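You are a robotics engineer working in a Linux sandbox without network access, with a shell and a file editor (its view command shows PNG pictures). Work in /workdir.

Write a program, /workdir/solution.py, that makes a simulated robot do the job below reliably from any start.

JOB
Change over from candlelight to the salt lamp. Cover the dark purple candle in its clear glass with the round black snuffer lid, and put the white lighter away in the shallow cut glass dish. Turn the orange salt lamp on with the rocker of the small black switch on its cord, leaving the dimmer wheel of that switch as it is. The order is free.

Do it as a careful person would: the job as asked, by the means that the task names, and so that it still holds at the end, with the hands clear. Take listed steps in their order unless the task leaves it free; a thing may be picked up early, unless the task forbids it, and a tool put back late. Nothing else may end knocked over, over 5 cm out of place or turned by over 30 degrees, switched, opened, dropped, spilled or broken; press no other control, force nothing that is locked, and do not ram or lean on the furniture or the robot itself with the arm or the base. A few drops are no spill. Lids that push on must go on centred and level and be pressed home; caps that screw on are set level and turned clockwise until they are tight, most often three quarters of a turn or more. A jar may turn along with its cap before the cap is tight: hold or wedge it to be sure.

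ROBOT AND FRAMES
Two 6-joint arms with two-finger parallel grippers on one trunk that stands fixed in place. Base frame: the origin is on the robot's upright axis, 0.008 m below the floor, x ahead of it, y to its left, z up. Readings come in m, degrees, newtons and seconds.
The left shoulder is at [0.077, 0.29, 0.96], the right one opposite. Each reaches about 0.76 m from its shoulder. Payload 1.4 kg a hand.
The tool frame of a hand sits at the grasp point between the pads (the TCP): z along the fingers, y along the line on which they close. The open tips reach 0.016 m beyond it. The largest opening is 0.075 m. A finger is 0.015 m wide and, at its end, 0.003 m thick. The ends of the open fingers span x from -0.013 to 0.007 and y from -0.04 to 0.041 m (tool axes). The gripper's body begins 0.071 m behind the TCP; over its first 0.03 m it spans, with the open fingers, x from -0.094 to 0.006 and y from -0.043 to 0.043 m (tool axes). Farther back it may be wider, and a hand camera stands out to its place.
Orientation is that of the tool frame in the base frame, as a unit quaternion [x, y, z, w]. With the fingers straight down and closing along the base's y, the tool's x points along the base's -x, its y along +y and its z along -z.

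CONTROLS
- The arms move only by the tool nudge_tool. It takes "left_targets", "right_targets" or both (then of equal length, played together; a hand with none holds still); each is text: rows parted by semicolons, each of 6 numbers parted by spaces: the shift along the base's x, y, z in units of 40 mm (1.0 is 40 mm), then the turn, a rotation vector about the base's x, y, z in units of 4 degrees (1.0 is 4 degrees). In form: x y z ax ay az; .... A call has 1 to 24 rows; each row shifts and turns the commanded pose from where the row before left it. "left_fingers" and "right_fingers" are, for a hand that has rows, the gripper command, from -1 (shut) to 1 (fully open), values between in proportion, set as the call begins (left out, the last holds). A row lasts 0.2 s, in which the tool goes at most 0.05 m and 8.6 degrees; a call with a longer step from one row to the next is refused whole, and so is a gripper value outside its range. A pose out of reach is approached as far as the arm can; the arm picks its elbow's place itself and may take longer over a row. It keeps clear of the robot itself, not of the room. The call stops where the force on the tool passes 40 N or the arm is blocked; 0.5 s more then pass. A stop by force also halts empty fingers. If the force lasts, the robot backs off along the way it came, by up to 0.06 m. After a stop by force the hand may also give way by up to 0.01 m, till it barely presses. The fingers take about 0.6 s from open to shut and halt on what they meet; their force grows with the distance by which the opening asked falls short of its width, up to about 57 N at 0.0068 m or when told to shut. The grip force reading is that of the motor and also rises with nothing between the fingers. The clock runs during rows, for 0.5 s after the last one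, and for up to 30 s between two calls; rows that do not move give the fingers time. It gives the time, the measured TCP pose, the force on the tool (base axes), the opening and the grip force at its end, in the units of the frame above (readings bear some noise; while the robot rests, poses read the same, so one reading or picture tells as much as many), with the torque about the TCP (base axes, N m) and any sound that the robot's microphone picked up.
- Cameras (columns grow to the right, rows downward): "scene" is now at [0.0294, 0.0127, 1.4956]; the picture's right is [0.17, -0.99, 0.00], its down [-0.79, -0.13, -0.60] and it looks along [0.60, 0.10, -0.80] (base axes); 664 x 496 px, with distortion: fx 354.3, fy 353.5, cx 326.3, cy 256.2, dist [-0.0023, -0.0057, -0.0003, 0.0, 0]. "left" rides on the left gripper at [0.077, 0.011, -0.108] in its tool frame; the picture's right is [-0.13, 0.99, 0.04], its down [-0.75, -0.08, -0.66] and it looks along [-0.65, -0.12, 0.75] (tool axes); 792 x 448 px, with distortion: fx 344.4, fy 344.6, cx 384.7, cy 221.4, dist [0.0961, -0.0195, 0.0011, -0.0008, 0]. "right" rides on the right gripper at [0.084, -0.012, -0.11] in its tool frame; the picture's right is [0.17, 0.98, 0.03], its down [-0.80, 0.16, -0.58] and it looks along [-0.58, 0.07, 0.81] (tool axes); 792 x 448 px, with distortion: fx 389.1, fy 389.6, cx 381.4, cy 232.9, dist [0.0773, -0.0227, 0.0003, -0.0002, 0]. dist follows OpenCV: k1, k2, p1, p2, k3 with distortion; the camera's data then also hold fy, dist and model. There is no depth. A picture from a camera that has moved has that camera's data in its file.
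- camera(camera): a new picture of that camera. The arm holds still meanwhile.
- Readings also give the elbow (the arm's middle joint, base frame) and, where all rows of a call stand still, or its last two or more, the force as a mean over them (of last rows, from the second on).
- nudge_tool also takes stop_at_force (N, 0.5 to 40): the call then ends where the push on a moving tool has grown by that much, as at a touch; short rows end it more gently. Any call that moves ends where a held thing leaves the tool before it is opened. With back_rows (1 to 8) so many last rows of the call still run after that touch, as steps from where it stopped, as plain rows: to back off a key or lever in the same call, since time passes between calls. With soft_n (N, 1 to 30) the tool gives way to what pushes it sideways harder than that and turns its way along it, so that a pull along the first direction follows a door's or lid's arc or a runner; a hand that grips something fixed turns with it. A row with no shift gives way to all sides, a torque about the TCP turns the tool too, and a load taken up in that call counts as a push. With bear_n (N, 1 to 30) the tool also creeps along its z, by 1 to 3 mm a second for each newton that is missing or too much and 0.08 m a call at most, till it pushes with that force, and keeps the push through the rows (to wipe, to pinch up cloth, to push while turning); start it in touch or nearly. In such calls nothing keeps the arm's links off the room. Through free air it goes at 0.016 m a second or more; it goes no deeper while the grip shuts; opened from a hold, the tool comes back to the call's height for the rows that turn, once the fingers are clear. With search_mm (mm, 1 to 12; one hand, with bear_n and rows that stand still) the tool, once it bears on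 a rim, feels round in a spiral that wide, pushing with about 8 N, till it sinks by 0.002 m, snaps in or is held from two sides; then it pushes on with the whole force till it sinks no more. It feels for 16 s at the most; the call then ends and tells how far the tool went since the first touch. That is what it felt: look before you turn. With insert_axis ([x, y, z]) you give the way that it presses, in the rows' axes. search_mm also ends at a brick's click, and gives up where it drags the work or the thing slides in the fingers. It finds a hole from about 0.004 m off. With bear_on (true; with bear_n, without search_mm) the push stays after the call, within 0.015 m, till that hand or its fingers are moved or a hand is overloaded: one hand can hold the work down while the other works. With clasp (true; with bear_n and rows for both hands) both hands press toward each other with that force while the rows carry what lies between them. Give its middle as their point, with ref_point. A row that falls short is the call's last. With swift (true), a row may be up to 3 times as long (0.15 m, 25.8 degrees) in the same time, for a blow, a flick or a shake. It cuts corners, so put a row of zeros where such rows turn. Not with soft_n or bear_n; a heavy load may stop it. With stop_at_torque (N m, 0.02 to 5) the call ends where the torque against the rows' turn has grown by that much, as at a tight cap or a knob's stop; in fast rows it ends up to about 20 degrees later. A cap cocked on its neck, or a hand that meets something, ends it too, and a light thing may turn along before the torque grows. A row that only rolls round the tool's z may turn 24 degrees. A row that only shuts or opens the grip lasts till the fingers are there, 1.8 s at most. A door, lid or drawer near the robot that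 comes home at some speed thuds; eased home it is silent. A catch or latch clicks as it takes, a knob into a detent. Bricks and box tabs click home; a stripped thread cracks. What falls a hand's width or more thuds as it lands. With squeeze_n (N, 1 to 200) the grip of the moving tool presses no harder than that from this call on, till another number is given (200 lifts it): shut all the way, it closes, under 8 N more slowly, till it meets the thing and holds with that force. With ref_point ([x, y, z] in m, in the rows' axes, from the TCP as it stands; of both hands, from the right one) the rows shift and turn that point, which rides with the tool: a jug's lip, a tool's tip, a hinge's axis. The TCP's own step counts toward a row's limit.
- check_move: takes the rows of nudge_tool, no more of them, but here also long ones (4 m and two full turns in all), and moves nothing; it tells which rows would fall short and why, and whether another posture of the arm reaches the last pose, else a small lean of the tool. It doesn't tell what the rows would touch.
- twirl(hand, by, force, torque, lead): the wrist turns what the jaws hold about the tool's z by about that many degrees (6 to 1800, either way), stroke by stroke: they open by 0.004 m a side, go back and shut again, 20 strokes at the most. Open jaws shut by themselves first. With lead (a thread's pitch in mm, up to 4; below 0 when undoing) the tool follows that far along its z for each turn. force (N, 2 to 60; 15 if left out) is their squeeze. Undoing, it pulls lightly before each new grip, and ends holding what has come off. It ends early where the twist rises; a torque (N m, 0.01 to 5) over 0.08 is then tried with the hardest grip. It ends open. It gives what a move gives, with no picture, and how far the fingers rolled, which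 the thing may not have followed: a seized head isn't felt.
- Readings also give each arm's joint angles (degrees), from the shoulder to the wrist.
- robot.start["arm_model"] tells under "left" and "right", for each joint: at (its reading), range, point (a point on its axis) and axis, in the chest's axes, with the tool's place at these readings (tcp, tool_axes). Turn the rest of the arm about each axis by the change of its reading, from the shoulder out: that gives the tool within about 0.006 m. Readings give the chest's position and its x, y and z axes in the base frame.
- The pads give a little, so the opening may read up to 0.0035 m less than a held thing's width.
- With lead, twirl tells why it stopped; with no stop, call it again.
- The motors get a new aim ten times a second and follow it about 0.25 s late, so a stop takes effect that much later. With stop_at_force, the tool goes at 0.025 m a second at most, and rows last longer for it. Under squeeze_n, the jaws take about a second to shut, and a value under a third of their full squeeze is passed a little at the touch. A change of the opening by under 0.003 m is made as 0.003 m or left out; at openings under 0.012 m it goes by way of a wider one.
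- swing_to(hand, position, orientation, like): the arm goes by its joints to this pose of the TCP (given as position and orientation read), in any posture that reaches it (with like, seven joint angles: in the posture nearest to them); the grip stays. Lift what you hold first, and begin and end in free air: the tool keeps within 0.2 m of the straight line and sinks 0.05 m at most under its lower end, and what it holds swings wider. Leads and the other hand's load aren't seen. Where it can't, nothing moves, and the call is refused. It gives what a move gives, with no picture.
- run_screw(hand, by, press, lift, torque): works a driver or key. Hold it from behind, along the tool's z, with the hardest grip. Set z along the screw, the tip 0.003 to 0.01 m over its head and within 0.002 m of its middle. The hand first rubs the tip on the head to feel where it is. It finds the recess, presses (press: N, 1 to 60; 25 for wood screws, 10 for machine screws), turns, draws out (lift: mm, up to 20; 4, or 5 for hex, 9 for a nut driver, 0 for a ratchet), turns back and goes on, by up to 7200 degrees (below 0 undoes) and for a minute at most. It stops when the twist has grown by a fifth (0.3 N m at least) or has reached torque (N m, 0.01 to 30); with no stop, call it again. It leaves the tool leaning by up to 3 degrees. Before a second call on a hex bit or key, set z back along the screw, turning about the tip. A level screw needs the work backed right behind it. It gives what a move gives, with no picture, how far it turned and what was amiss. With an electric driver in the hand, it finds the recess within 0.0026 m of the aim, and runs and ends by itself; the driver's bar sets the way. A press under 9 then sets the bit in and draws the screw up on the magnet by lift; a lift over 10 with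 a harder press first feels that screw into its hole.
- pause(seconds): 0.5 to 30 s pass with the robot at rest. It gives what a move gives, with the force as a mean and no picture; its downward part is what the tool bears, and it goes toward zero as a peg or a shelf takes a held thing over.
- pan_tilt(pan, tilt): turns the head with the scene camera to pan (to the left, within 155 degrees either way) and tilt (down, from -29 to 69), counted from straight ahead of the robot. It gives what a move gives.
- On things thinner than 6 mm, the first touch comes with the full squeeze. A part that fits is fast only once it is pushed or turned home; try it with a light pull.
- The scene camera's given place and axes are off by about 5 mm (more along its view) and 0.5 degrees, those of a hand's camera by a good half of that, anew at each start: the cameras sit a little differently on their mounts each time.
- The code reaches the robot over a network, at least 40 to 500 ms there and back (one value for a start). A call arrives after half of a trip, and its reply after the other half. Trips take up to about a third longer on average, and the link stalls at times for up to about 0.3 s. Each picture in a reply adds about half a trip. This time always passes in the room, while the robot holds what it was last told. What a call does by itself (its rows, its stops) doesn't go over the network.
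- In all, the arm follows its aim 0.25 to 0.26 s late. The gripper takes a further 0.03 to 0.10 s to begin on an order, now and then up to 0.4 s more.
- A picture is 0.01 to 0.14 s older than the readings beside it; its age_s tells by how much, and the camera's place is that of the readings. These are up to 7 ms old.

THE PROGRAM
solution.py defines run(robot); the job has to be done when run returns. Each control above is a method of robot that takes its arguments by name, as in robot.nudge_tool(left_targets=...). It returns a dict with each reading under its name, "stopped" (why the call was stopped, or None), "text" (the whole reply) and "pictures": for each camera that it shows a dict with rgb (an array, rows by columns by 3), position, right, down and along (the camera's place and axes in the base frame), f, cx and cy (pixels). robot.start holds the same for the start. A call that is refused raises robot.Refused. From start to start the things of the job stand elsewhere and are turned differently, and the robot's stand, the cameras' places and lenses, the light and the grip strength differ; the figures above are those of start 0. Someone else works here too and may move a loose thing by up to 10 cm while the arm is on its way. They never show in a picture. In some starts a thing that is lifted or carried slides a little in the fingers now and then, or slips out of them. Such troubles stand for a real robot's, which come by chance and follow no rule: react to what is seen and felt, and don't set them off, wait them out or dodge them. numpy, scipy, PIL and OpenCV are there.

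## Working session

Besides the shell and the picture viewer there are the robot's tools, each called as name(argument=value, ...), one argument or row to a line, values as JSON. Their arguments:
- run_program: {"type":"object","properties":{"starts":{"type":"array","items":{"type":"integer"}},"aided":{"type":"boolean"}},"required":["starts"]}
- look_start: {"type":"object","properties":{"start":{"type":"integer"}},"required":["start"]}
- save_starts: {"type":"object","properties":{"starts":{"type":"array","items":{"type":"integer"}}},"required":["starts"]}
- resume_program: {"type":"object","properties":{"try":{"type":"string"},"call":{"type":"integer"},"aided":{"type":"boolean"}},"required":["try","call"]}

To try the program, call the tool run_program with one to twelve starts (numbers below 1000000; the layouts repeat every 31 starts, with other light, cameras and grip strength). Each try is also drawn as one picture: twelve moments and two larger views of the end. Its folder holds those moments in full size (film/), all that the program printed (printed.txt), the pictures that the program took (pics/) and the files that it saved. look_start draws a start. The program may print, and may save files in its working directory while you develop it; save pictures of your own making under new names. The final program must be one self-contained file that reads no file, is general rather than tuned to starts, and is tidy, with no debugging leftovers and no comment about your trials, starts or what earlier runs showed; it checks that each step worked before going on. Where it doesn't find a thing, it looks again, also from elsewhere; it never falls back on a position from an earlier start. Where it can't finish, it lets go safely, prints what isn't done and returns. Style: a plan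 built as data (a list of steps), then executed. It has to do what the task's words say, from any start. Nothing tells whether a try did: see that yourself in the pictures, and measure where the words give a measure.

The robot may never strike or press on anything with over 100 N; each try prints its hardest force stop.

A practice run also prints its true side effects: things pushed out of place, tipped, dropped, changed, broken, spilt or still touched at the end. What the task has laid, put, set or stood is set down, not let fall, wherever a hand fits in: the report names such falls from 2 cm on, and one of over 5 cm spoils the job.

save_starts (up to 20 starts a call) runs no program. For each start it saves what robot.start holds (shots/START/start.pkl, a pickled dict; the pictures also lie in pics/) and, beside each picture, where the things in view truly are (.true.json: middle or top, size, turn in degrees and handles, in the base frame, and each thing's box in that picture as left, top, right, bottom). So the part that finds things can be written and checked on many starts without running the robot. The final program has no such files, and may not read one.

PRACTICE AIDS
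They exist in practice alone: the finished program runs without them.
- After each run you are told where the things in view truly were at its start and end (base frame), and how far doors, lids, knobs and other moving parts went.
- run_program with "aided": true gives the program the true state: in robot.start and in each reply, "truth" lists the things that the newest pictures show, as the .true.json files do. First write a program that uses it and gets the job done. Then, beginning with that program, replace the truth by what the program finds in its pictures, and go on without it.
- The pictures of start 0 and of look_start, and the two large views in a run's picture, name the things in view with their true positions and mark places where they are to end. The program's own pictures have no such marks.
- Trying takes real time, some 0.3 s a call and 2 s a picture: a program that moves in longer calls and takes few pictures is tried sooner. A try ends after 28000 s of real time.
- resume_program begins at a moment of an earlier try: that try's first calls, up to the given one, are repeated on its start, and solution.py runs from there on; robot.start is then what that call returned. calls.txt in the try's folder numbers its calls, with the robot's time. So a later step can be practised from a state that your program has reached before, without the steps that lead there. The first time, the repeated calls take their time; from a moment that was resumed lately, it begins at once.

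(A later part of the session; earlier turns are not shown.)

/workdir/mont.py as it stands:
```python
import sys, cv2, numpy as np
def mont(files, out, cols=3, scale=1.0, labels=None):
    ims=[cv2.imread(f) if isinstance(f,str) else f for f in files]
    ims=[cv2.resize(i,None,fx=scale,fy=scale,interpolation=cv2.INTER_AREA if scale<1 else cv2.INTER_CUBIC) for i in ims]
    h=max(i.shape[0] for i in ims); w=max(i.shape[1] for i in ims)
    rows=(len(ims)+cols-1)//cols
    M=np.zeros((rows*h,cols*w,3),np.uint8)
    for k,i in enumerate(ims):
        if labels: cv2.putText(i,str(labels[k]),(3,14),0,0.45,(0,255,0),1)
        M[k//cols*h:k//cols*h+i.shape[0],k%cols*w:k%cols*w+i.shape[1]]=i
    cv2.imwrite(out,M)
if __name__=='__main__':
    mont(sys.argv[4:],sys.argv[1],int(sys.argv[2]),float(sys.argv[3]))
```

View /workdir/v/a.png

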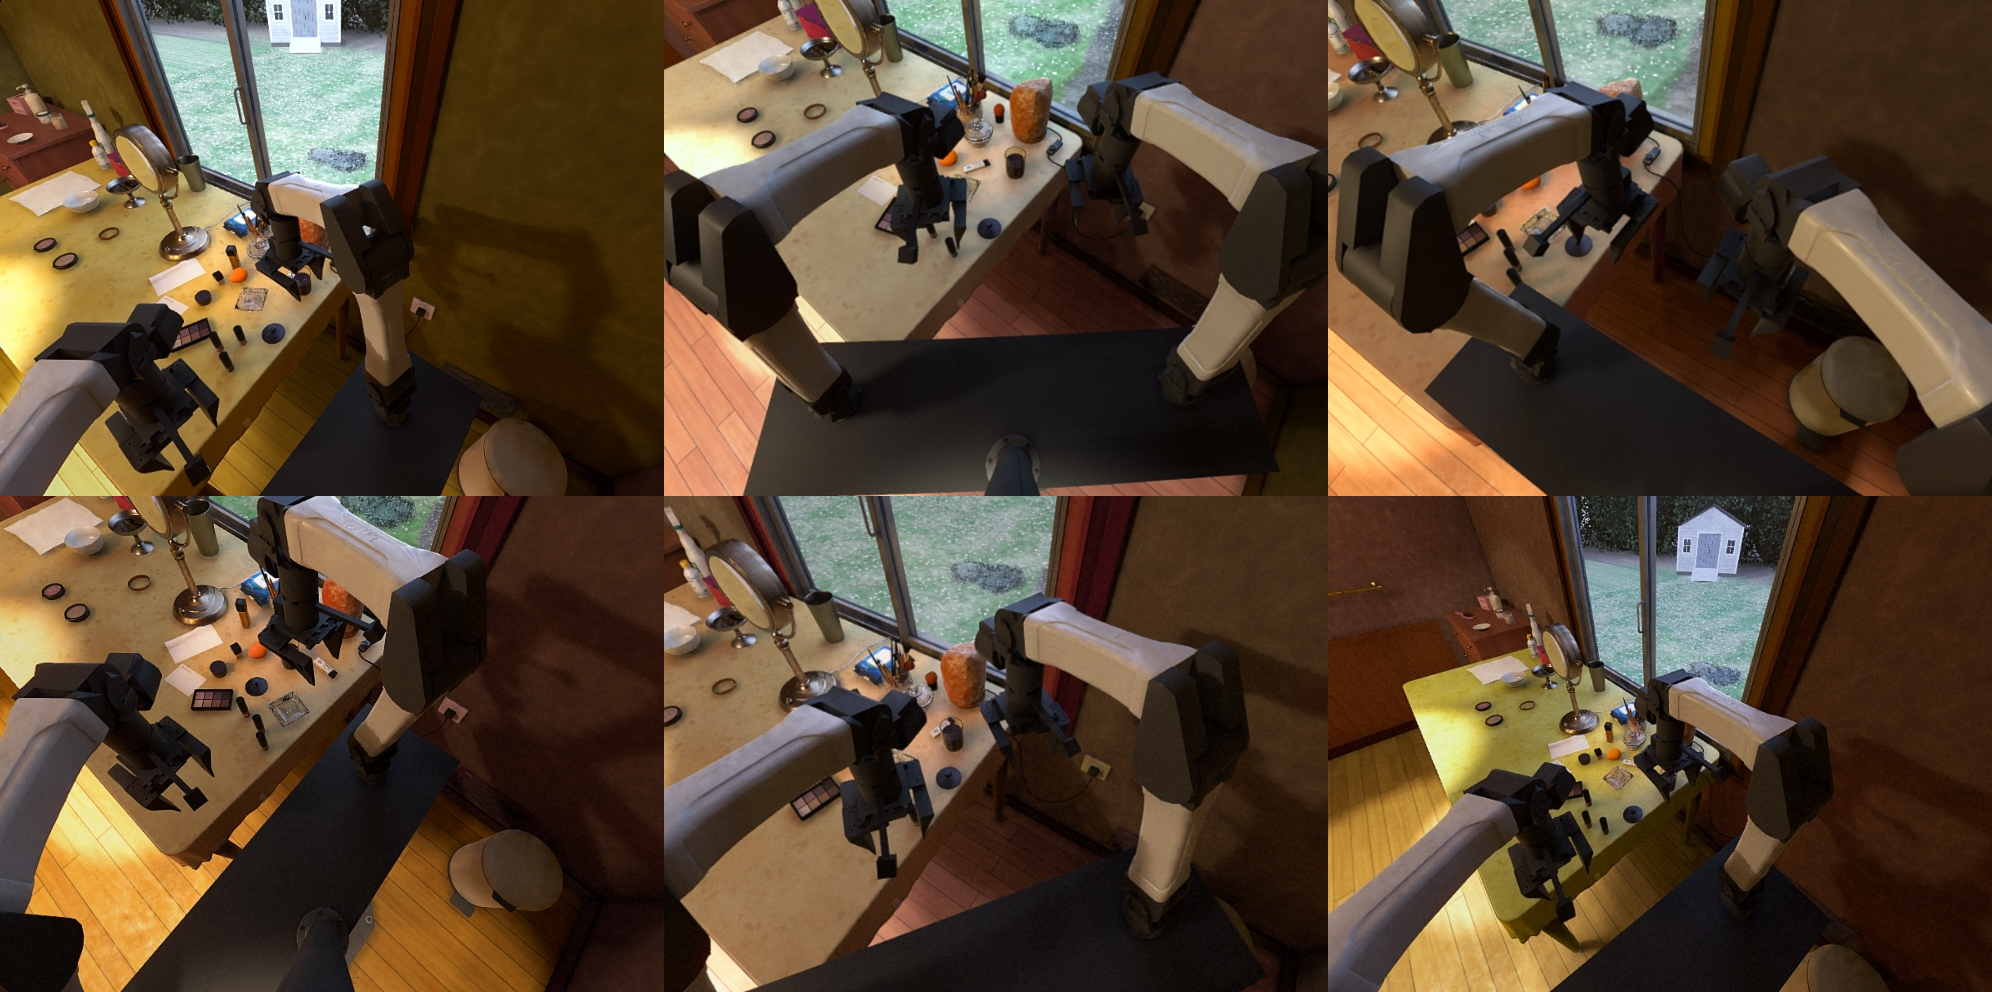

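```bash
cd /workdir; cat > summ.py <<'E'
import json,glob,pickle,sys,os
for s in sorted(map(int,os.listdir('shots'))):
    d={}
    for f in glob.glob(f'shots/{s}/pics/*.true.json'):
        for t in json.load(open(f))['things']:
            d[t['name']]=t
    st=pickle.load(open(f'shots/{s}/start.pkl','rb'))
    g=lambda n: ('%.2f %5.2f'%tuple(d[n]['centre'][:2]) if n in d else '   --     ')
    print('%2d'%s,'lid',g('candle snuffer lid'),'can',g('glass candle'),'lgt',g('lighter'),'dish',g('cut glass dish'),'sw',g('salt lamp switch'),d.get('salt lamp switch',{}).get('axis',[0,0])[:2],'L',[round(x,2) for x in st['left_position']],'R',[round(x,2) for x in st['right_position']],st['head pan, tilt'], d['lighter']['size'] if 'lighter' in d else '', st['pictures']['scene']['f'],st['pictures']['left']['f'])
E
python3 summ.py; python3 mont.py v/a.png 2 1 shots/{1,10,19,4}/pics/000_right.png shots/{7,2}/pics/000_left.png
```

```text
 0 lid 0.50  0.10 can 0.59  0.01 lgt 0.69 -0.01 dish 0.60  0.14 sw    --      [0, 0] L [0.3, 0.14, 0.97] R [0.31, -0.11, 0.97] [9.6, 52.8] [0.08, 0.022, 0.012] 354.3 344.4
 1 lid 0.43 -0.31 can 0.47 -0.47 lgt 0.54 -0.50 dish 0.55 -0.34 sw 0.46 -0.65 [0.99, 0.1] L [0.27, -0.03, 0.96] R [0.34, -0.38, 0.95] [-52.4, 44.2] [0.08, 0.022, 0.012] 306.8 370.9
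 2 lid 0.46  0.04 can 0.65 -0.04 lgt 0.67  0.08 dish 0.58  0.12 sw 0.75 -0.17 [0.64, 0.77] L [0.31, 0.12, 0.97] R [0.35, -0.18, 0.97] [-2.5, 59.6] [0.08, 0.022, 0.012] 322.0 330.9
 3 lid 0.49 -0.01 can 0.62 -0.11 lgt 0.67 -0.04 dish 0.60  0.04 sw 0.73 -0.27 [0.73, 0.68] L [0.33, 0.08, 0.96] R [0.35, -0.25, 0.98] [-13.4, 49.9] [0.08, 0.022, 0.012] 348.4 328.1
 4 lid 0.50 -0.03 can 0.59 -0.12 lgt 0.70 -0.07 dish 0.59  0.05 sw 0.73 -0.25 [0.68, 0.73] L [0.32, 0.11, 0.95] R [0.38, -0.23, 0.95] [-16.3, 52.9] [0.08, 0.022, 0.012] 327.1 404.3
 5 lid 0.64  0.21 can 0.58  0.07 lgt 0.75  0.09 dish 0.54  0.16 sw 0.75 -0.10 [0.75, 0.66] L [0.3, 0.56, 0.96] R [0.32, -0.1, 0.96] [-2.2, 49.4] [0.08, 0.022, 0.012] 341.8 316.6
 6 lid 0.50  0.03 can 0.56 -0.03 lgt 0.63 -0.13 dish 0.64  0.03 sw 0.76 -0.22 [0.65, 0.76] L [0.28, 0.44, 0.96] R [0.35, -0.19, 0.97] [-5.5, 59.9] [0.08, 0.022, 0.012] 342.8 328.3
 7 lid 0.32  0.44 can 0.52  0.48 lgt 0.41  0.49 dish 0.31  0.53 sw 0.66  0.45 [-0.04, 1.0] L [0.25, 0.3, 0.97] R [0.27, 0.05, 0.97] [33.0, 58.1] [0.08, 0.022, 0.012] 378.3 378.1
 8 lid 0.61  0.14 can 0.64 -0.06 lgt 0.65  0.02 dish 0.55  0.07 sw 0.78 -0.16 [0.65, 0.76] L [0.26, 0.46, 0.96] R [0.31, -0.13, 1.0] [8.8, 44.7] [0.08, 0.022, 0.012] 306.8 366.2
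 9 lid 0.51  0.03 can 0.63 -0.11 lgt 0.71 -0.03 dish 0.61  0.10 sw 0.74 -0.21 [0.72, 0.69] L [0.32, 0.1, 0.98] R [0.3, -0.13, 1.0] [12.6, 57.1] [0.08, 0.022, 0.012] 280.5 393.4
10 lid 0.46 -0.34 can 0.44 -0.47 lgt 0.35 -0.51 dish 0.34 -0.34 sw 0.31 -0.67 [1.0, -0.04] L [0.27, -0.05, 0.97] R [0.23, -0.35, 1.02] [-51.8, 63.8] [0.08, 0.022, 0.012] 314.3 374.7
11 lid 0.41  0.21 can 0.48  0.14 lgt 0.60  0.14 dish 0.55  0.25 sw 0.66 -0.06 [0.75, 0.66] L [0.31, 0.24, 0.96] R [0.27, -0.02, 0.98] [30.5, 64.7] [0.08, 0.022, 0.012] 267.8 351.5
12 lid 0.46  0.04 can 0.54 -0.05 lgt 0.69 -0.01 dish 0.56  0.09 sw 0.73 -0.20 [0.66, 0.75] L [0.25, 0.1, 1.02] R [0.29, -0.17, 1.0] [-14.7, 52.5] [0.08, 0.022, 0.012] 296.3 315.3
13 lid 0.48  0.06 can 0.68 -0.04 lgt 0.60  0.03 dish 0.57  0.12 sw    --      [0, 0] L [0.31, 0.11, 0.96] R [0.26, -0.09, 1.01] [1.1, 57.3] [0.08, 0.022, 0.012] 311.5 385.8
14 lid 0.59  0.20 can 0.59  0.02 lgt 0.67  0.05 dish 0.52  0.14 sw 0.74 -0.13 [0.71, 0.71] L [0.25, 0.48, 1.01] R [0.31, -0.13, 0.96] [1.8, 60.9] [0.08, 0.022, 0.012] 287.5 362.6
15 lid 0.49 -0.07 can 0.58 -0.11 lgt 0.64 -0.10 dish 0.56  0.04 sw 0.66 -0.26 [0.77, 0.63] L [0.27, 0.04, 0.96] R [0.34, -0.21, 0.98] [-18.7, 52.3] [0.08, 0.022, 0.012] 351.5 382.2
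16 lid 0.59  0.13 can 0.64 -0.09 lgt 0.69  0.04 dish 0.54  0.01 sw    --      [0, 0] L [0.3, 0.14, 0.97] R [0.31, -0.13, 0.97] [2.1, 60.2] [0.08, 0.022, 0.012] 315.0 347.5
17 lid 0.53  0.12 can 0.61  0.07 lgt 0.72  0.07 dish 0.62  0.21 sw    --      [0, 0] L [0.34, 0.2, 0.97] R [0.26, -0.07, 0.99] [2.5, 56.4] [0.08, 0.022, 0.012] 268.7 340.2
18 lid 0.48 -0.01 can 0.60 -0.14 lgt 0.73 -0.10 dish 0.60  0.00 sw 0.74 -0.29 [0.73, 0.68] L [0.27, 0.06, 0.97] R [0.28, -0.18, 1.01] [-19.4, 56.4] [0.08, 0.022, 0.012] 345.9 400.6
19 lid 0.43 -0.26 can 0.45 -0.42 lgt 0.61 -0.37 dish 0.57 -0.29 sw 0.49 -0.61 [0.99, 0.12] L [0.27, -0.02, 0.97] R [0.28, -0.31, 1.02] [-36.2, 43.3] [0.08, 0.022, 0.012] 258.5 346.2
20 lid 0.41 -0.42 can 0.28 -0.56 lgt 0.39 -0.58 dish 0.30 -0.41 sw    --      [0, 0] L [0.27, -0.04, 0.97] R [0.29, -0.37, 0.97] [-60.0, 58.0] [0.08, 0.022, 0.012] 277.3 340.5
21 lid 0.50 -0.07 can 0.58 -0.13 lgt 0.65 -0.08 dish 0.61  0.05 sw 0.72 -0.27 [0.73, 0.68] L [0.27, 0.05, 0.97] R [0.35, -0.18, 0.97] [-21.0, 52.0] [0.08, 0.022, 0.012] 302.6 388.4
22 lid 0.51  0.05 can 0.65 -0.00 lgt 0.70  0.03 dish 0.60  0.11 sw 0.74 -0.19 [0.7, 0.71] L [0.3, 0.15, 1.02] R [0.3, -0.14, 0.96] [-13.7, 50.7] [0.08, 0.022, 0.012] 357.9 365.2
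23 lid 0.47  0.04 can 0.57 -0.02 lgt 0.68 -0.01 dish 0.56  0.11 sw 0.72 -0.18 [0.61, 0.79] L [0.31, 0.13, 0.99] R [0.25, -0.1, 1.01] [16.8, 53.1] [0.08, 0.022, 0.012] 320.3 333.7
24 lid 0.52  0.02 can 0.64 -0.09 lgt 0.72 -0.04 dish 0.63  0.07 sw    --      [0, 0] L [0.32, 0.11, 0.97] R [0.3, -0.15, 1.0] [-17.7, 59.0] [0.08, 0.022, 0.012] 341.5 360.5
25 lid 0.50  0.07 can 0.58 -0.01 lgt 0.69 -0.01 dish 0.66  0.10 sw    --      [0, 0] L [0.3, 0.15, 0.99] R [0.31, -0.13, 0.96] [7.8, 60.1] [0.08, 0.022, 0.012] 328.0 347.9
26 lid 0.52 -0.00 can 0.63 -0.12 lgt 0.73 -0.04 dish 0.63  0.04 sw 0.75 -0.25 [0.72, 0.69] L [0.31, 0.12, 0.99] R [0.29, -0.16, 0.98] [9.8, 54.6] [0.08, 0.022, 0.012] 308.0 360.5
27 lid 0.31  0.39 can 0.49  0.46 lgt 0.42  0.44 dish 0.33  0.54 sw 0.66  0.45 [-0.1, 0.99] L [0.32, 0.41, 0.96] R [0.27, 0.03, 0.96] [37.8, 43.2] [0.08, 0.022, 0.012] 299.2 337.4
28 lid 0.52 -0.03 can 0.67 -0.10 lgt 0.70 -0.16 dish 0.65  0.04 sw 0.74 -0.28 [0.77, 0.64] L [0.26, 0.09, 1.0] R [0.32, -0.23, 1.01] [8.1, 63.4] [0.08, 0.022, 0.012] 287.1 386.7
29 lid 0.37  0.40 can 0.51  0.46 lgt 0.44  0.46 dish 0.31  0.51 sw 0.66  0.45 [-0.1, 0.99] L [0.3, 0.46, 0.99] R [0.27, 0.04, 0.96] [47.0, 43.4] [0.08, 0.022, 0.012] 361.9 314.1
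30 lid 0.67  0.09 can 0.59 -0.04 lgt 0.73 -0.02 dish 0.54  0.03 sw 0.78 -0.24 [0.73, 0.68] L [0.32, 0.11, 0.97] R [0.37, -0.2, 0.97] [7.3, 60.3] [0.08, 0.022, 0.012] 310.4 311.1
31 lid 0.50  0.10 can 0.59  0.01 lgt 0.69 -0.01 dish 0.60  0.14 sw 0.77 -0.14 [0.64, 0.77] L [0.3, 0.14, 0.97] R [0.3, -0.14, 0.97] [-1.4, 48.8] [0.08, 0.022, 0.012] 269.3 330.0
32 lid 0.43 -0.31 can 0.47 -0.47 lgt 0.54 -0.50 dish 0.55 -0.34 sw 0.46 -0.65 [0.99, 0.1] L [0.27, -0.0, 0.98] R [0.25, -0.37, 1.01] [-50.5, 61.9] [0.08, 0.022, 0.012] 326.3 316.4
38 lid 0.32  0.44 can 0.52  0.48 lgt 0.41  0.49 dish 0.31  0.53 sw 0.66  0.45 [-0.04, 1.0] L [0.32, 0.33, 0.97] R [0.27, 0.04, 0.97] [54.9, 61.5] [0.08, 0.022, 0.012] 310.3 339.2
41 lid 0.46 -0.34 can 0.44 -0.47 lgt 0.35 -0.51 dish 0.34 -0.34 sw    --      [0, 0] L [0.27, -0.04, 0.97] R [0.24, -0.31, 0.96] [-46.2, 49.9] [0.08, 0.022, 0.012] 363.9 380.2
62 lid 0.50  0.10 can 0.59  0.01 lgt 0.69 -0.01 dish 0.60  0.14 sw 0.77 -0.14 [0.64, 0.77] L [0.26, 0.47, 1.02] R [0.3, -0.14, 0.97] [12.3, 43.9] [0.08, 0.022, 0.012] 335.2 376.5
```

View /workdir/v/a.png

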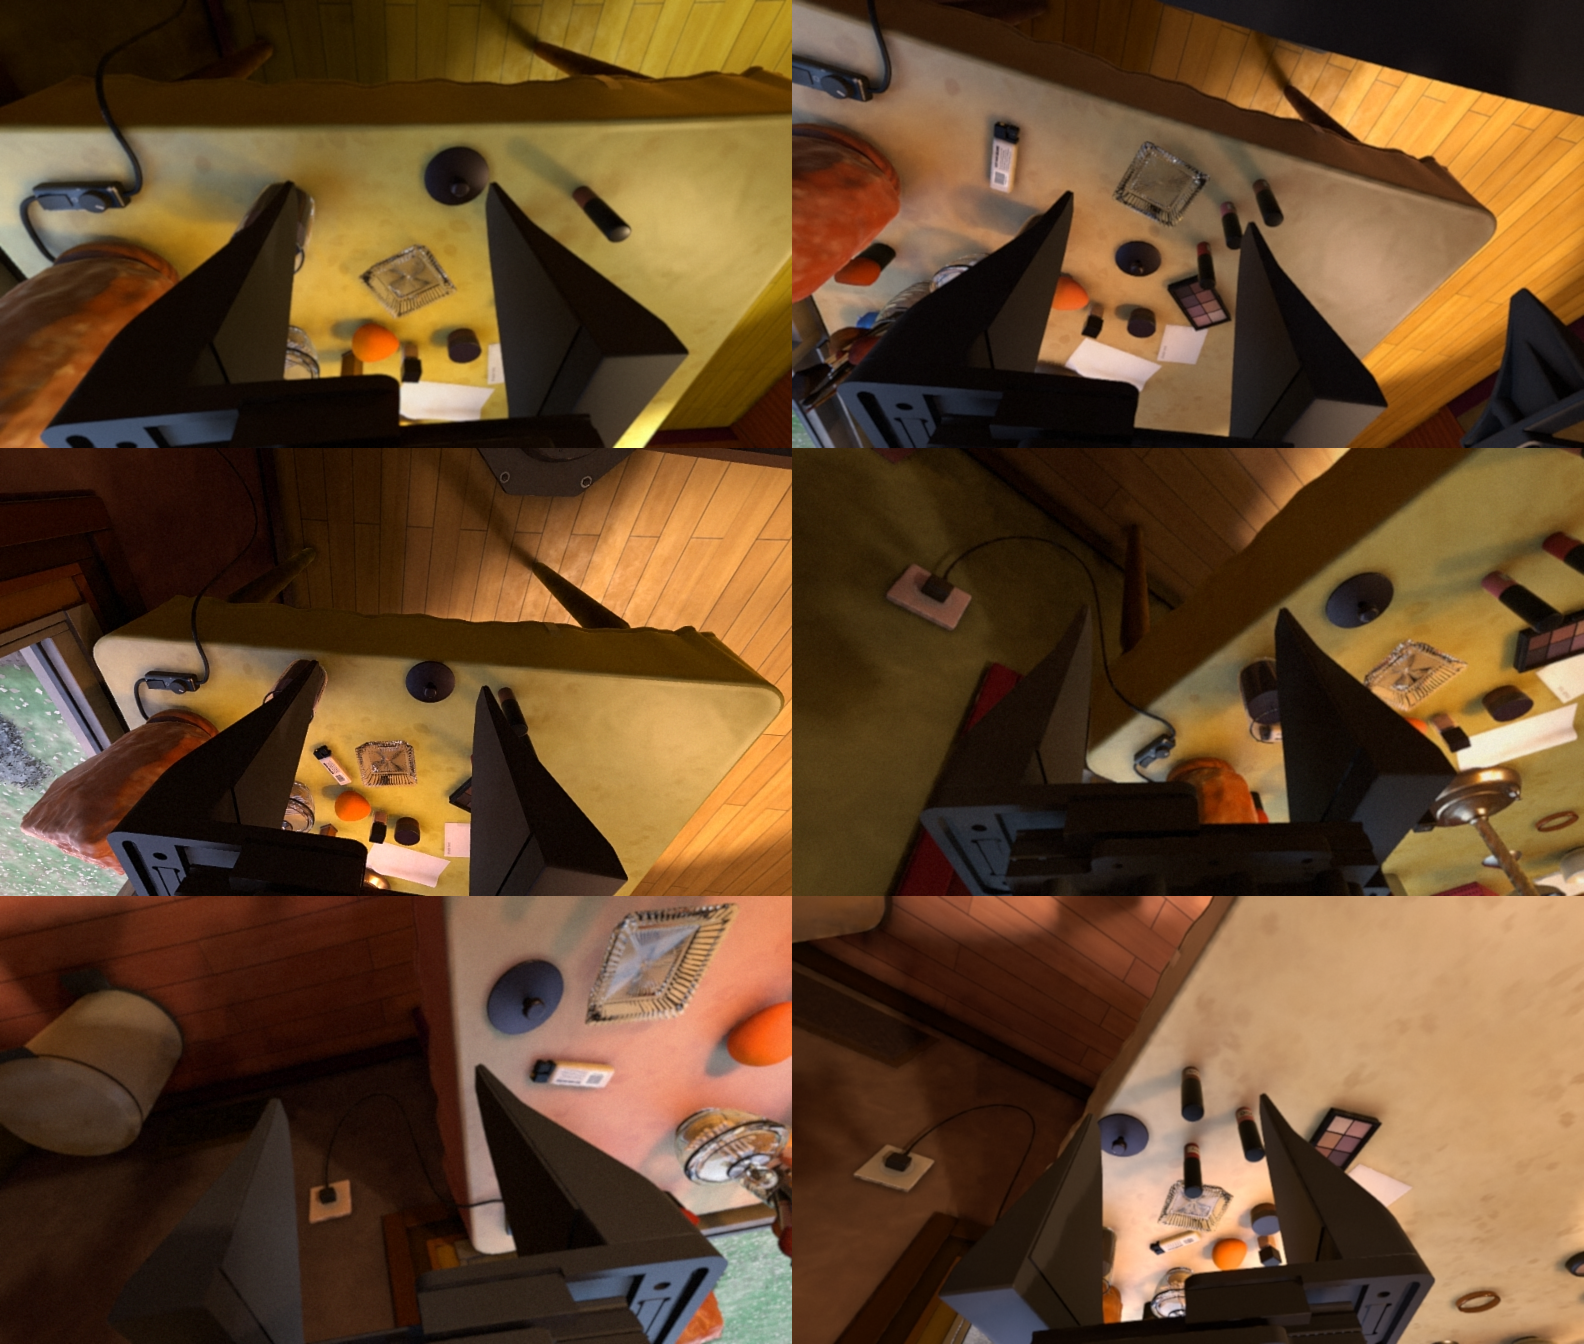

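```bash
cd /workdir; cat > t1.py <<'E'
import json,glob,pickle,os,numpy as np
from scipy.spatial.transform import Rotation as Rot
np.set_printoptions(precision=4,suppress=True,linewidth=160)
def proj(p,X):
    R=np.array([p['right'],p['down'],p['along']]); c=R@(np.array(X)-p['position']); x,y=c[0]/c[2],c[1]/c[2]
    k1,k2,p1,p2,k3=p['dist']; r=x*x+y*y; g=1+k1*r+k2*r*r
    return np.array([p['f']*(x*g+2*p1*x*y+p2*(r+2*x*x))+p['cx'],p['fy']*(y*g+p1*(r+2*y*y)+2*p2*x*y)+p['cy']])
for s in [0,1,2,3,4,5,6,7,10,19,31,32]:
    st=pickle.load(open(f'shots/{s}/start.pkl','rb'))
    out=[]
    for c in ['scene','left','right']:
        p=st['pictures'][c]
        for t in json.load(open(f'shots/{s}/pics/000_{c}.true.json'))['things']:
            if t['name'] in('candle snuffer lid',) and 'box' in t:
                b=t['box']; X=np.array(t['centre'])-[0,0,.007]
                out.append((c,np.round(np.array([b[0]+b[2],b[1]+b[3]])/2-proj(p,X),1)))
    print(s,out)
    for c in ['left','right']:
        p=st['pictures'][c]; R=Rot.from_quat(st[c+'_orientation']).as_matrix()
        print('    ',c,R.T@(p['position']-st[c+'_position']),R.T@p['along'],R.T@p['right'],p['f'],p['rgb'].shape)
# zero-pose model
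for s in [0,1]:
  st=pickle.load(open(f'shots/{s}/start.pkl','rb'))
  for side in ['left','right']:
    m=st['arm_model'][side]; P=np.array(m['point']);A=np.array(m['axis']); q=np.array([0,0,0,90,0,90,0.])
    tcp=np.array(m['tcp']); T=np.array(m['tool_axes'])
    for j in range(7):
        if j==2: continue
        R=Rot.from_rotvec(A[j]*np.radians(q[j]-m['at'][j])).as_matrix()
        P[j+1:]=(P[j+1:]-P[j])@R.T+P[j]; A[j+1:]=A[j+1:]@R.T; tcp=R@(tcp-P[j])+P[j]; T=T@R.T
    print(side); print(np.c_[P,A]); print(tcp,T.ravel(), st['chest position'])
E
python3 t1.py
```

```text
0 [('scene', array([4.6, 4.6])), ('left', array([-10.6,  -2.1])), ('right', array([ -8.9, -23.3]))]
     left [ 0.0779  0.0126 -0.1078] [-0.6494 -0.1189  0.7512] [-0.1362  0.9899  0.0389] 344.4 (448, 792, 3)
     right [ 0.0849 -0.0122 -0.1098] [-0.5798  0.0732  0.8115] [0.1732 0.9843 0.035 ] 389.1 (448, 792, 3)
1 [('scene', array([-2. ,  0.4])), ('left', array([-12.7,   1.6])), ('right', array([-3.2,  2.1]))]
     left [ 0.0857  0.0136 -0.1082] [-0.5924 -0.0949  0.8001] [-0.0511  0.9955  0.0802] 370.9 (448, 792, 3)
     right [ 0.0776 -0.005  -0.1056] [-0.5736  0.113   0.8113] [ 0.0579  0.9936 -0.0973] 354.0 (448, 792, 3)
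2 [('scene', array([ 0.6, -1.5])), ('left', array([2.3, 1.1])), ('right', array([-18.4,  -6.4]))]
     left [ 0.0863  0.014  -0.1074] [-0.6021 -0.021   0.7981] [-0.1031  0.9933 -0.0516] 330.9 (448, 792, 3)
     right [ 0.0817 -0.0102 -0.1066] [-0.622   0.028   0.7825] [ 0.0334  0.9994 -0.0093] 350.7 (448, 792, 3)
3 [('scene', array([0.5, 2.2])), ('left', array([ 6.6, -1.4])), ('right', array([-14.,  -9.]))]
     left [ 0.0846  0.0072 -0.1114] [-0.549  -0.1032  0.8294] [-0.0754  0.9944  0.0739] 328.1 (448, 792, 3)
     right [ 0.0824 -0.0133 -0.1099] [-0.5425  0.1062  0.8334] [ 0.053   0.9944 -0.0922] 363.2 (448, 792, 3)
4 [('scene', array([-0.4,  1.2])), ('left', array([20.2, 18.5])), ('right', array([ -7. , -28.8]))]
     left [ 0.0852  0.0155 -0.1093] [-0.6147 -0.0451  0.7874] [-0.0522  0.9985  0.0165] 404.3 (448, 792, 3)
     right [ 0.0852 -0.0111 -0.1079] [-0.6379  0.074   0.7665] [ 0.054   0.9972 -0.0513] 389.4 (448, 792, 3)
5 [('scene', array([-1.5,  2.5])), ('left', array([  8.7, -18.9])), ('right', array([  3.2, -21.1]))]
     left [ 0.0848  0.0084 -0.1099] [-0.6301 -0.1235  0.7666] [-0.0729  0.9923  0.0998] 316.6 (448, 792, 3)
     right [ 0.0821 -0.0014 -0.1099] [-0.5873  0.0102  0.8093] [0.0884 0.9948 0.0516] 336.3 (448, 792, 3)
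6 [('scene', array([-2. , -1.5])), ('left', array([ 1.9, -9. ])), ('right', array([-6.7,  1.2]))]
     left [ 0.0781  0.0068 -0.1055] [-0.6012 -0.0064  0.799 ] [0.0163 0.9996 0.0202] 328.3 (448, 792, 3)
     right [ 0.0833 -0.0071 -0.1106] [-0.5995  0.0456  0.7991] [ 0.0202  0.9989 -0.0419] 300.8 (448, 792, 3)
7 [('scene', array([1.8, 4.2])), ('left', array([ -2.4, -19.7])), ('right', array([-35.5, -14.2]))]
     left [ 0.0826  0.0054 -0.1109] [-0.6128 -0.0143  0.79  ] [-0.1405  0.9858 -0.0911] 378.1 (448, 792, 3)
     right [ 0.0829 -0.0057 -0.1062] [-0.5513  0.0593  0.8321] [ 0.0418  0.9982 -0.0434] 357.9 (448, 792, 3)
10 [('scene', array([0. , 1.1])), ('left', array([-43.6,  12.8])), ('right', array([-12.5,  -1.5]))]
     left [ 0.0841  0.0147 -0.111 ] [-0.6525 -0.0002  0.7578] [-0.0806  0.9944 -0.0691] 374.7 (448, 792, 3)
     right [ 0.0897 -0.0118 -0.1114] [-0.5894  0.1199  0.799 ] [ 0.1971  0.9804 -0.0018] 345.9 (448, 792, 3)
19 [('scene', array([ 2.5, -0.3])), ('left', array([ 1.8, -5.7])), ('right', array([-7.7,  3.3]))]
     left [ 0.0876  0.0145 -0.1113] [-0.5858 -0.0778  0.8067] [-0.1798  0.9831 -0.0357] 346.2 (448, 792, 3)
     right [ 0.0854 -0.003  -0.1073] [-0.5441  0.0033  0.839 ] [0.1281 0.9887 0.0791] 330.1 (448, 792, 3)
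31 [('scene', array([-3.1,  0.6])), ('left', array([-6.6, -3.6])), ('right', array([-16.4, -20.6]))]
     left [ 0.0887  0.0077 -0.1099] [-0.6677 -0.0017  0.7444] [-0.1243  0.9862 -0.1091] 330.0 (448, 792, 3)
     right [ 0.0851 -0.0041 -0.1098] [-0.5913  0.0444  0.8052] [0.076  0.9972 0.0007] 406.6 (448, 792, 3)
32 [('scene', array([0.1, 3.1])), ('left', array([-12.3,  -3.1])), ('right', array([-6.4,  4.6]))]
     left [ 0.0797  0.0125 -0.1083] [-0.551  -0.1042  0.8279] [-0.0604  0.9946  0.085 ] 316.4 (448, 792, 3)
     right [ 0.0808 -0.0025 -0.1054] [-0.6283  0.0608  0.7756] [0.1749 0.9825 0.0648] 375.0 (448, 792, 3)
left
[[ 0.06    0.3    -0.0409  0.      0.     -1.    ]
 [ 0.08    0.3     0.     -0.      1.      0.    ]
 [ 0.08    0.3     0.      0.      0.      0.    ]
 [ 0.08    0.2999  0.264  -0.      1.     -0.    ]
 [ 0.325   0.3001  0.324  -0.      1.     -0.    ]
 [ 0.399   0.3     0.3635  0.0002  0.      1.    ]
 [ 0.4343  0.3001  0.324  -1.     -0.0001  0.0002]]
[0.5653 0.3    0.2799] [-0.0001 -0.0001 -1.     -0.0001  1.     -0.0001  1.      0.0001 -0.0002] [0.0001, 0.0, 0.9602]
right
[[ 0.06   -0.3    -0.0409  0.      0.      1.    ]
 [ 0.08   -0.3     0.     -0.      1.      0.    ]
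 [ 0.08   -0.3     0.      0.      0.      0.    ]
 [ 0.08   -0.3     0.264  -0.      1.     -0.    ]
 [ 0.325  -0.3     0.324  -0.      1.     -0.    ]
 [ 0.399  -0.3     0.3635 -0.0001  0.0001 -1.    ]
 [ 0.4343 -0.3     0.324   1.      0.0001 -0.0001]]
[ 0.5652 -0.3     0.28  ] [-0.0001  0.0001 -1.     -0.0002  1.      0.0001  1.      0.0001 -0.0001] [0.0001, 0.0, 0.9602]
left
[[ 0.06    0.3    -0.0409  0.      0.     -1.    ]
 [ 0.08    0.3    -0.     -0.0001  1.      0.    ]
 [ 0.08    0.3    -0.      0.      0.      0.    ]
 [ 0.08    0.2999  0.264  -0.0001  1.      0.    ]
 [ 0.325   0.3     0.3239 -0.0001  1.      0.    ]
 [ 0.399   0.3     0.3634  0.0002 -0.0001  1.    ]
 [ 0.4343  0.3     0.3239 -1.     -0.0002  0.0002]]
[0.5653 0.3    0.2799] [-0.0002  0.0001 -1.     -0.0001  1.      0.      1.      0.0002 -0.0002] [-0.0, 0.0003, 0.9603]
right
[[ 0.06   -0.3    -0.0409  0.      0.      1.    ]
 [ 0.08   -0.3     0.      0.0001  1.      0.    ]
 [ 0.08   -0.3     0.      0.      0.      0.    ]
 [ 0.08   -0.3     0.264   0.0001  1.     -0.    ]
 [ 0.325  -0.3     0.324   0.0001  1.     -0.    ]
 [ 0.3991 -0.3     0.3635 -0.      0.     -1.    ]
 [ 0.4343 -0.3     0.324   1.      0.     -0.    ]]
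[ 0.5653 -0.3     0.28  ] [-0.0001  0.     -1.      0.0001  1.      0.      1.      0.     -0.    ] [-0.0, 0.0003, 0.9603]
```

```bash
cd /workdir; mkdir -p dev; cat > dev/base0.py <<'E'
import time, pickle
import numpy as np, cv2
from scipy.spatial.transform import Rotation as Rot
np.set_printoptions(precision=4,suppress=True,linewidth=160)
BASE={'left':np.array([0.06,0.3,0.96]),'right':np.array([0.06,-0.3,0.96])}
def rot(ax,deg): return Rot.from_euler(ax,deg,degrees=True).as_matrix()
DOWN=np.diag([-1.,1,-1])
def toolR(az,tilt,roll=0): return rot('z',az)@rot('y',-tilt)@DOWN@rot('z',roll)
def polar(side,az,r,z):
    return np.array([BASE[side][0]+r*np.cos(np.radians(az)),BASE[side][1]+r*np.sin(np.radians(az)),z])
def az_r(side,p):
    d=np.array(p[:2])-BASE[side][:2]; return np.degrees(np.arctan2(d[1],d[0])),np.hypot(*d)
LOG=[]
def swing(robot,side,p,R):
    try:
        r=robot.swing_to(hand=side,position=[float(x) for x in p],orientation=[float(x) for x in Rot.from_matrix(R).as_quat()])
    except robot.Refused as e:
        print('refused',side,p,e); return None
    print('swing',side,p,'err',np.array(r[side+'_position'])-p,np.degrees((Rot.from_quat(r[side+'_orientation'])*Rot.from_matrix(R).inv()).as_rotvec()),r['t'],r['stopped'],r[side+'_joint angles'],r[side+'_force'])
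    return r
def shot(robot,cam,tag=''):
    r=robot.camera(camera=cam); r=dict(r); r['tag']=tag; r['cam']=cam
    r['pictures']={k:dict(v) for k,v in r['pictures'].items()}
    LOG.append(r); return r
def dump(): pickle.dump(LOG,open('log.pkl','wb'))
E
cat dev/base0.py - > solution.py <<'E'
def run(robot):
    import os; print(os.getcwd(), [a for a in dir(robot) if a[0]!='_'])
    t0=time.time()
    r=robot.nudge_tool(left_targets='0 0 1 0 0 0',right_targets='0 0 1 0 0 0')
    print(time.time()-t0,r['text'],list(r),list(r['pictures']))
    for i in range(3):
        r=robot.nudge_tool(left_targets='0 0 0 0 0 0'); print(r['t'],r['left_position'],r['left_orientation'])
    for i in range(6):
        r=robot.nudge_tool(left_targets='0.05 0 0 0 0 0'); print(r['t'],r['left_position'],r['left_orientation'])
    print(robot.check_move(left_targets='12 0 0 0 0 0')['text'])
    swing(robot,'left',polar('left',50,.25,1.02),toolR(50,10))
    swing(robot,'right',polar('right',-50,.25,1.02),toolR(-50,10))
    r=shot(robot,'scene'); print(r['text'])
    for t in r['truth']: print(t)
    swing(robot,'left',polar('left',-22,.5,1.0),toolR(-22,0))
    shot(robot,'left')
    swing(robot,'left',polar('left',-25,.46,0.86),toolR(-25,0))
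    shot(robot,'left')
    swing(robot,'left',polar('left',-22,.52,0.9),toolR(-22,5))
    shot(robot,'left')
    swing(robot,'left',polar('left',-22,.4,1.02),toolR(-22,5))
    swing(robot,'left',polar('left',50,.25,1.02),toolR(50,10))
    swing(robot,'right',polar('right',15,.55,1.03),toolR(15,25))
    shot(robot,'right')
    swing(robot,'right',polar('right',8,.6,0.93),toolR(8,30))
    shot(robot,'right')
    for roll in (0,90,-90):
        swing(robot,'right',np.array([.28,0.05,1.25]),toolR(80,90,roll))
        shot(robot,'scene')
    dump()
E
```

```text
(no output)
```

run_program(
  starts=[0],
  aided=true,
)

```text
start 0: the program ran to its end; ended at 21 s after 32 calls; force stops 0; side effects: none; picture: runs/003_start0/film.png
truly, at the start (base frame, m): candle snuffer lid middle [0.497, 0.099, 0.781], turned -46.0 degrees; glass candle middle [0.595, 0.013, 0.806], turned 65.0 degrees; lighter middle [0.689, -0.005, 0.774], turned 113.0 degrees; cut glass dish middle [0.6, 0.14, 0.779], turned -143.0 degrees; lipstick cap middle [0.4, 0.164, 0.817], turned -129.0 degrees; lipstick middle [0.4, 0.164, 0.801], turned -129.0 degrees; lipstick cap middle [0.462, 0.197, 0.817], turned -134.0 degrees; lipstick middle [0.462, 0.197, 0.801], turned -134.0 degrees; lipstick cap middle [0.492, 0.239, 0.817], turned -124.0 degrees; palette lid middle [0.563, 0.328, 0.778], turned to -0.0 degrees (shut 0.0, open 135.0); eyeshadow palette middle [0.563, 0.328, 0.772], turned -37.0 degrees; eyeshadow pot lid middle [0.643, 0.292, 0.788], turned -97.0 degrees; eyeshadow pot middle [0.643, 0.292, 0.778], turned -97.0 degrees; lighter button middle [0.68, 0.031, 0.774], slid to -0.0 (shut 0.0, open 0.004)
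truly, at the end (base frame, m): candle snuffer lid middle [0.542, 0.051, 0.781], turned -50.0 degrees; glass candle middle [0.595, 0.013, 0.806], turned 65.0 degrees; lighter middle [0.689, -0.005, 0.774], turned 113.0 degrees; cut glass dish middle [0.6, 0.14, 0.779], turned -143.0 degrees; lipstick cap middle [0.492, 0.239, 0.817], turned -124.0 degrees; lipstick cap middle [0.4, 0.164, 0.817], turned -129.0 degrees; lipstick cap middle [0.462, 0.197, 0.817], turned -134.0 degrees; lipstick middle [0.492, 0.239, 0.801], turned -124.0 degrees; lipstick middle [0.4, 0.164, 0.801], turned -129.0 degrees; lipstick middle [0.462, 0.197, 0.801], turned -134.0 degrees; palette lid middle [0.563, 0.328, 0.778], turned to -0.0 degrees (shut 0.0, open 135.0)
truly, parts that move: palette lid turns from 0 (shut) to 135 (open) degrees: -0 at the start, -0 to -0 on the way, -0 at the end; lighter button slides from 0 (shut) to 4 (open) mm: -0 at the start, -0 to -0 on the way, -0 at the end; salt lamp switch turns from -12 (shut) to 12 (open) degrees: -12 at the start, -12 to -12 on the way, -12 at the end
tre': [0.6, 0.14, 0.779], 'size': [0.082, 0.082, 0.022], 'yaw': -143.0, 'tilt': 0, 'foot_top_z': [0.768, 0.79]}
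{'name': 'salt lamp switch', 'centre': [0.774, -0.145, 0.782], 'moves': 'turns', 'axis': [0.64, 0.77, 0.0], 'pivot': [0.774, -0.145, 0.781], 'now': -12.0, 'shut_open': [-12.0, 12.0]}
{'name': 'lipstick cap', 'centre': [0.492, 0.239, 0.817], 'size': [0.022, 0.022, 0.046], 'yaw': -124.0, 'tilt': 0, 'foot_top_z': [0.794, 0.84]}
{'name': 'lipstick cap', 'centre': [0.4, 0.164, 0.817], 'size': [0.022, 0.022, 0.046], 'yaw': -129.0, 'tilt': 0, 'foot_top_z': [0.794, 0.84]}
{'name': 'lipstick cap', 'centre': [0.462, 0.197, 0.817], 'size': [0.022, 0.022, 0.046], 'yaw': -134.0, 'tilt': 0, 'foot_top_z': [0.794, 0.84]}
{'name': 'lipstick', 'centre': [0.492, 0.239, 0.801], 'size': [0.02, 0.02, 0.066], 'yaw': -124.0, 'tilt': 0, 'foot_top_z': [0.768, 0.834]}
{'name': 'lipstick', 'centre': [0.4, 0.164, 0.801], 'size': [0.02, 0.02, 0.066], 'yaw': -129.0, 'tilt': 0, 'foot_top_z': [0.768, 0.834]}
{'name': 'lipstick', 'centre': [0.462, 0.197, 0.801], 'size': [0.02, 0.02, 0.066], 'yaw': -134.0, 'tilt': 0, 'foot_top_z': [0.768, 0.834]}
{'name': 'palette lid', 'centre': [0.563, 0.328, 0.778], 'handles': [[0.543, 0.301, 0.779]], 'moves': 'turns', 'axis': [-0.8, 0.6, 0.0], 'pivot': [0.582, 0.352, 0.776], 'now': -0.0, 'shut_open': [0.0, 135.0]}
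refused left [0.5236 0.1127 1.    ] it found no way there; nothing moved
swing left [0.4769 0.1056 0.86  ] err [ 0.0021 -0.0043  0.0027] [-0.7824 -0.8826 -0.2937] 13.4 None [25.2, 61.1, 0.0, 39.1, 78.8, 89.7, -0.1] [7.2, -4.2, 1.3]
refused left [0.5421 0.1052 0.9   ] it found no way there; nothing moved
refused left [0.4309 0.1502 1.02  ] it found no way there; nothing moved
swing left [0.2207 0.4915 1.02  ] err [ 0.0017  0.004  -0.001 ] [0.8768 0.0091 0.3478] 15.5 None [-49.9, -3.3, 0.0, 98.0, 74.7, 90.7, 0.3] [3.6, 3.6, 2.1]
refused right [ 0.5913 -0.1576  1.03  ] it found no way there; nothing moved
refused right [ 0.6542 -0.2165  0.93  ] it found no way there; nothing moved
swing right [0.28 0.05 1.25] err [ 0.0014  0.0008 -0.0069] [-0.9051  0.8267  0.0779] 17.8 None [44.1, -14.3, 0.0, 100.5, 5.0, 54.0, 0.0] [-1.4, -0.9, -2.9]
swing right [0.28 0.05 1.25] err [-0.0012  0.0001  0.0034] [ 0.0454 -0.4105 -0.3009] 19.2 None [37.6, -11.1, 0.0, 107.1, -6.1, 47.8, 89.7] [0.5, 0.7, 2.8]
swing right [0.28 0.05 1.25] err [0.0015 0.0007 0.0006] [0.0948 0.1544 0.1026] 21.3 None [52.4, -21.6, 0.0, 115.1, -3.6, 62.4, -89.7] [-1.0, -0.3, -1.6]
```

```bash
cd /workdir; ls runs/003_start0 runs/003_start0/pics; cut -c1-420 runs/003_start0/printed.txt | grep -v "^{'name" | head -70; python3 mont.py v/a.png 2 1 $(ls runs/003_start0/pics/*.png | tail -9 | sed -n '1p;3p;7p;8p;9p')
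```

```text
runs/003_start0:
calls.txt
film
film.png
log.pkl
pics
printed.txt
solution.py

runs/003_start0/pics:
000_left.json
000_left.png
000_right.json
000_right.png
000_scene.json
000_scene.png
016_scene.json
016_scene.png
018_left.json
018_left.png
020_left.json
020_left.png
022_left.json
022_left.png
026_right.json
026_right.png
028_right.json
028_right.png
031_scene.json
031_scene.png
033_scene.json
033_scene.png
035_scene.json
035_scene.png
/workdir/runs/003_start0 ['Refused', 'start']
0.8466107845306396 t: 0.8
left_position: [0.3025, 0.1378, 1.0079]
left_orientation: [0.003, 1.0, -0.004, 0.002]
left_force: [-2.5, 2.7, -2.4]
left_ft_torque: [-0.01, -0.05, -0.03]
left_opening: 0.075
left_gripper_force: 0.0
left_joint angles: [29.4, 12.5, 0.0, 84.3, 82.8, 89.7, 29.0]
left_elbow: [0.127, 0.2621, 1.2182]
right_position: [0.3115, -0.115, 1.0086]
right_orientation: [-0.002, 1.0, -0.003, 0.0]
right_force: [-0.8, 0.2, -0.4]
right_ft_torque: [0.06, -0.05, 0.0]
right_opening: 0.075
right_gripper_force: 0.0
right_joint angles: [32.2, 17.6, 0.0, 77.7, 84.9, 90.2, 31.9]
right_elbow: [0.1441, -0.2471, 1.2119]
left joints allow a turn about the tool's z of: [150.0, -90.0]
right joints allow a turn about the tool's z of: [80.0, -160.0]
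chest position: [0.0001, 0.0, 0.9602]
chest axes: [[1.0, 0.0, 0.0], [0.0, 1.0, 0.0], [0.0, 0.0, 1.0]]
head pan, tilt: [9.6, 52.8] ['stopped', 'text', 't', 'left_position', 'left_orientation', 'left_force', 'left_ft_torque', 'left_opening', 'left_gripper_force', 'left_joint angles', 'left_elbow', 'right_position', 'right_orientation', 'right_force', 'right_ft_torque', 'right_opening', 'right_gripper_force', 'right_joint angles', 'right_elbow', "left joints allow a turn about the tool's z of", "right joints allow a tur
1.6 [0.3024, 0.1378, 1.008] [0.003, 1.0, -0.004, 0.002]
2.4 [0.3024, 0.1378, 1.008] [0.003, 1.0, -0.004, 0.002]
3.2 [0.3024, 0.1378, 1.008] [0.003, 1.0, -0.004, 0.002]
4.0 [0.3036, 0.1379, 1.0083] [0.003, 1.0, -0.004, 0.002]
4.8 [0.3055, 0.1373, 1.0081] [0.002, 1.0, -0.004, 0.002]
5.5 [0.3073, 0.1372, 1.0084] [0.002, 1.0, -0.004, 0.003]
6.3 [0.3088, 0.1367, 1.0087] [0.002, 1.0, -0.004, 0.003]
7.1 [0.3107, 0.137, 1.0088] [0.002, 1.0, -0.004, 0.002]
7.9 [0.3125, 0.137, 1.0084] [0.002, 1.0, -0.004, 0.002]
left hand would fall short: row 1 (row 1: joint 4 at its end (1 is at the shoulder); short by 0.428 m and 0.0 degrees; no clear posture reaches the last pose from here)
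swing left [0.2207 0.4915 1.02  ] err [0.0006 0.0022 0.0002] [0.1137 0.2942 0.2753] 9.7 None [-50.0, -3.2, 0.0, 97.7, 75.7, 90.4, 0.3] [2.4, 1.1, 2.3]
swing right [ 0.2207 -0.4915  1.02  ] err [ 0.0013 -0.0029 -0.0006] [-0.3851  0.5468 -0.2033] 11.4 None [-49.7, -3.1, 0.0, 97.7, 75.4, 90.7, 0.4] [3.5, -3.0, 2.4]
taken
refused left [0.5236 0.1127 1.    ] it found no way there; nothing moved
swing left [0.4769 0.1056 0.86  ] err [ 0.0021 -0.0043  0.0027] [-0.7824 -0.8826 -0.2937] 13.4 None [25.2, 61.1, 0.0, 39.1, 78.8, 89.7, -0.1] [7.2, -4.2, 1.3]
refused left [0.5421 0.1052 0.9   ] it found no way there; nothing moved
refused left [0.4309 0.1502 1.02  ] it found no way there; nothing moved
swing left [0.2207 0.4915 1.02  ] err [ 0.0017  0.004  -0.001 ] [0.8768 0.0091 0.3478] 15.5 None [-49.9, -3.3, 0.0, 98.0, 74.7, 90.7, 0.3] [3.6, 3.6, 2.1]
refused right [ 0.5913 -0.1576  1.03  ] it found no way there; nothing moved
refused right [ 0.6542 -0.2165  0.93  ] it found no way there; nothing moved
swing right [0.28 0.05 1.25] err [ 0.0014  0.0008 -0.0069] [-0.9051  0.8267  0.0779] 17.8 None [44.1, -14.3, 0.0, 100.5, 5.0, 54.0, 0.0] [-1.4, -0.9, -2.9]
swing right [0.28 0.05 1.25] err [-0.0012  0.0001  0.0034] [ 0.0454 -0.4105 -0.3009] 19.2 None [37.6, -11.1, 0.0, 107.1, -6.1, 47.8, 89.7] [0.5, 0.7, 2.8]
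swing right [0.28 0.05 1.25] err [0.0015 0.0007 0.0006] [0.0948 0.1544 0.1026] 21.3 None [52.4, -21.6, 0.0, 115.1, -3.6, 62.4, -89.7] [-1.0, -0.3, -1.6]
```

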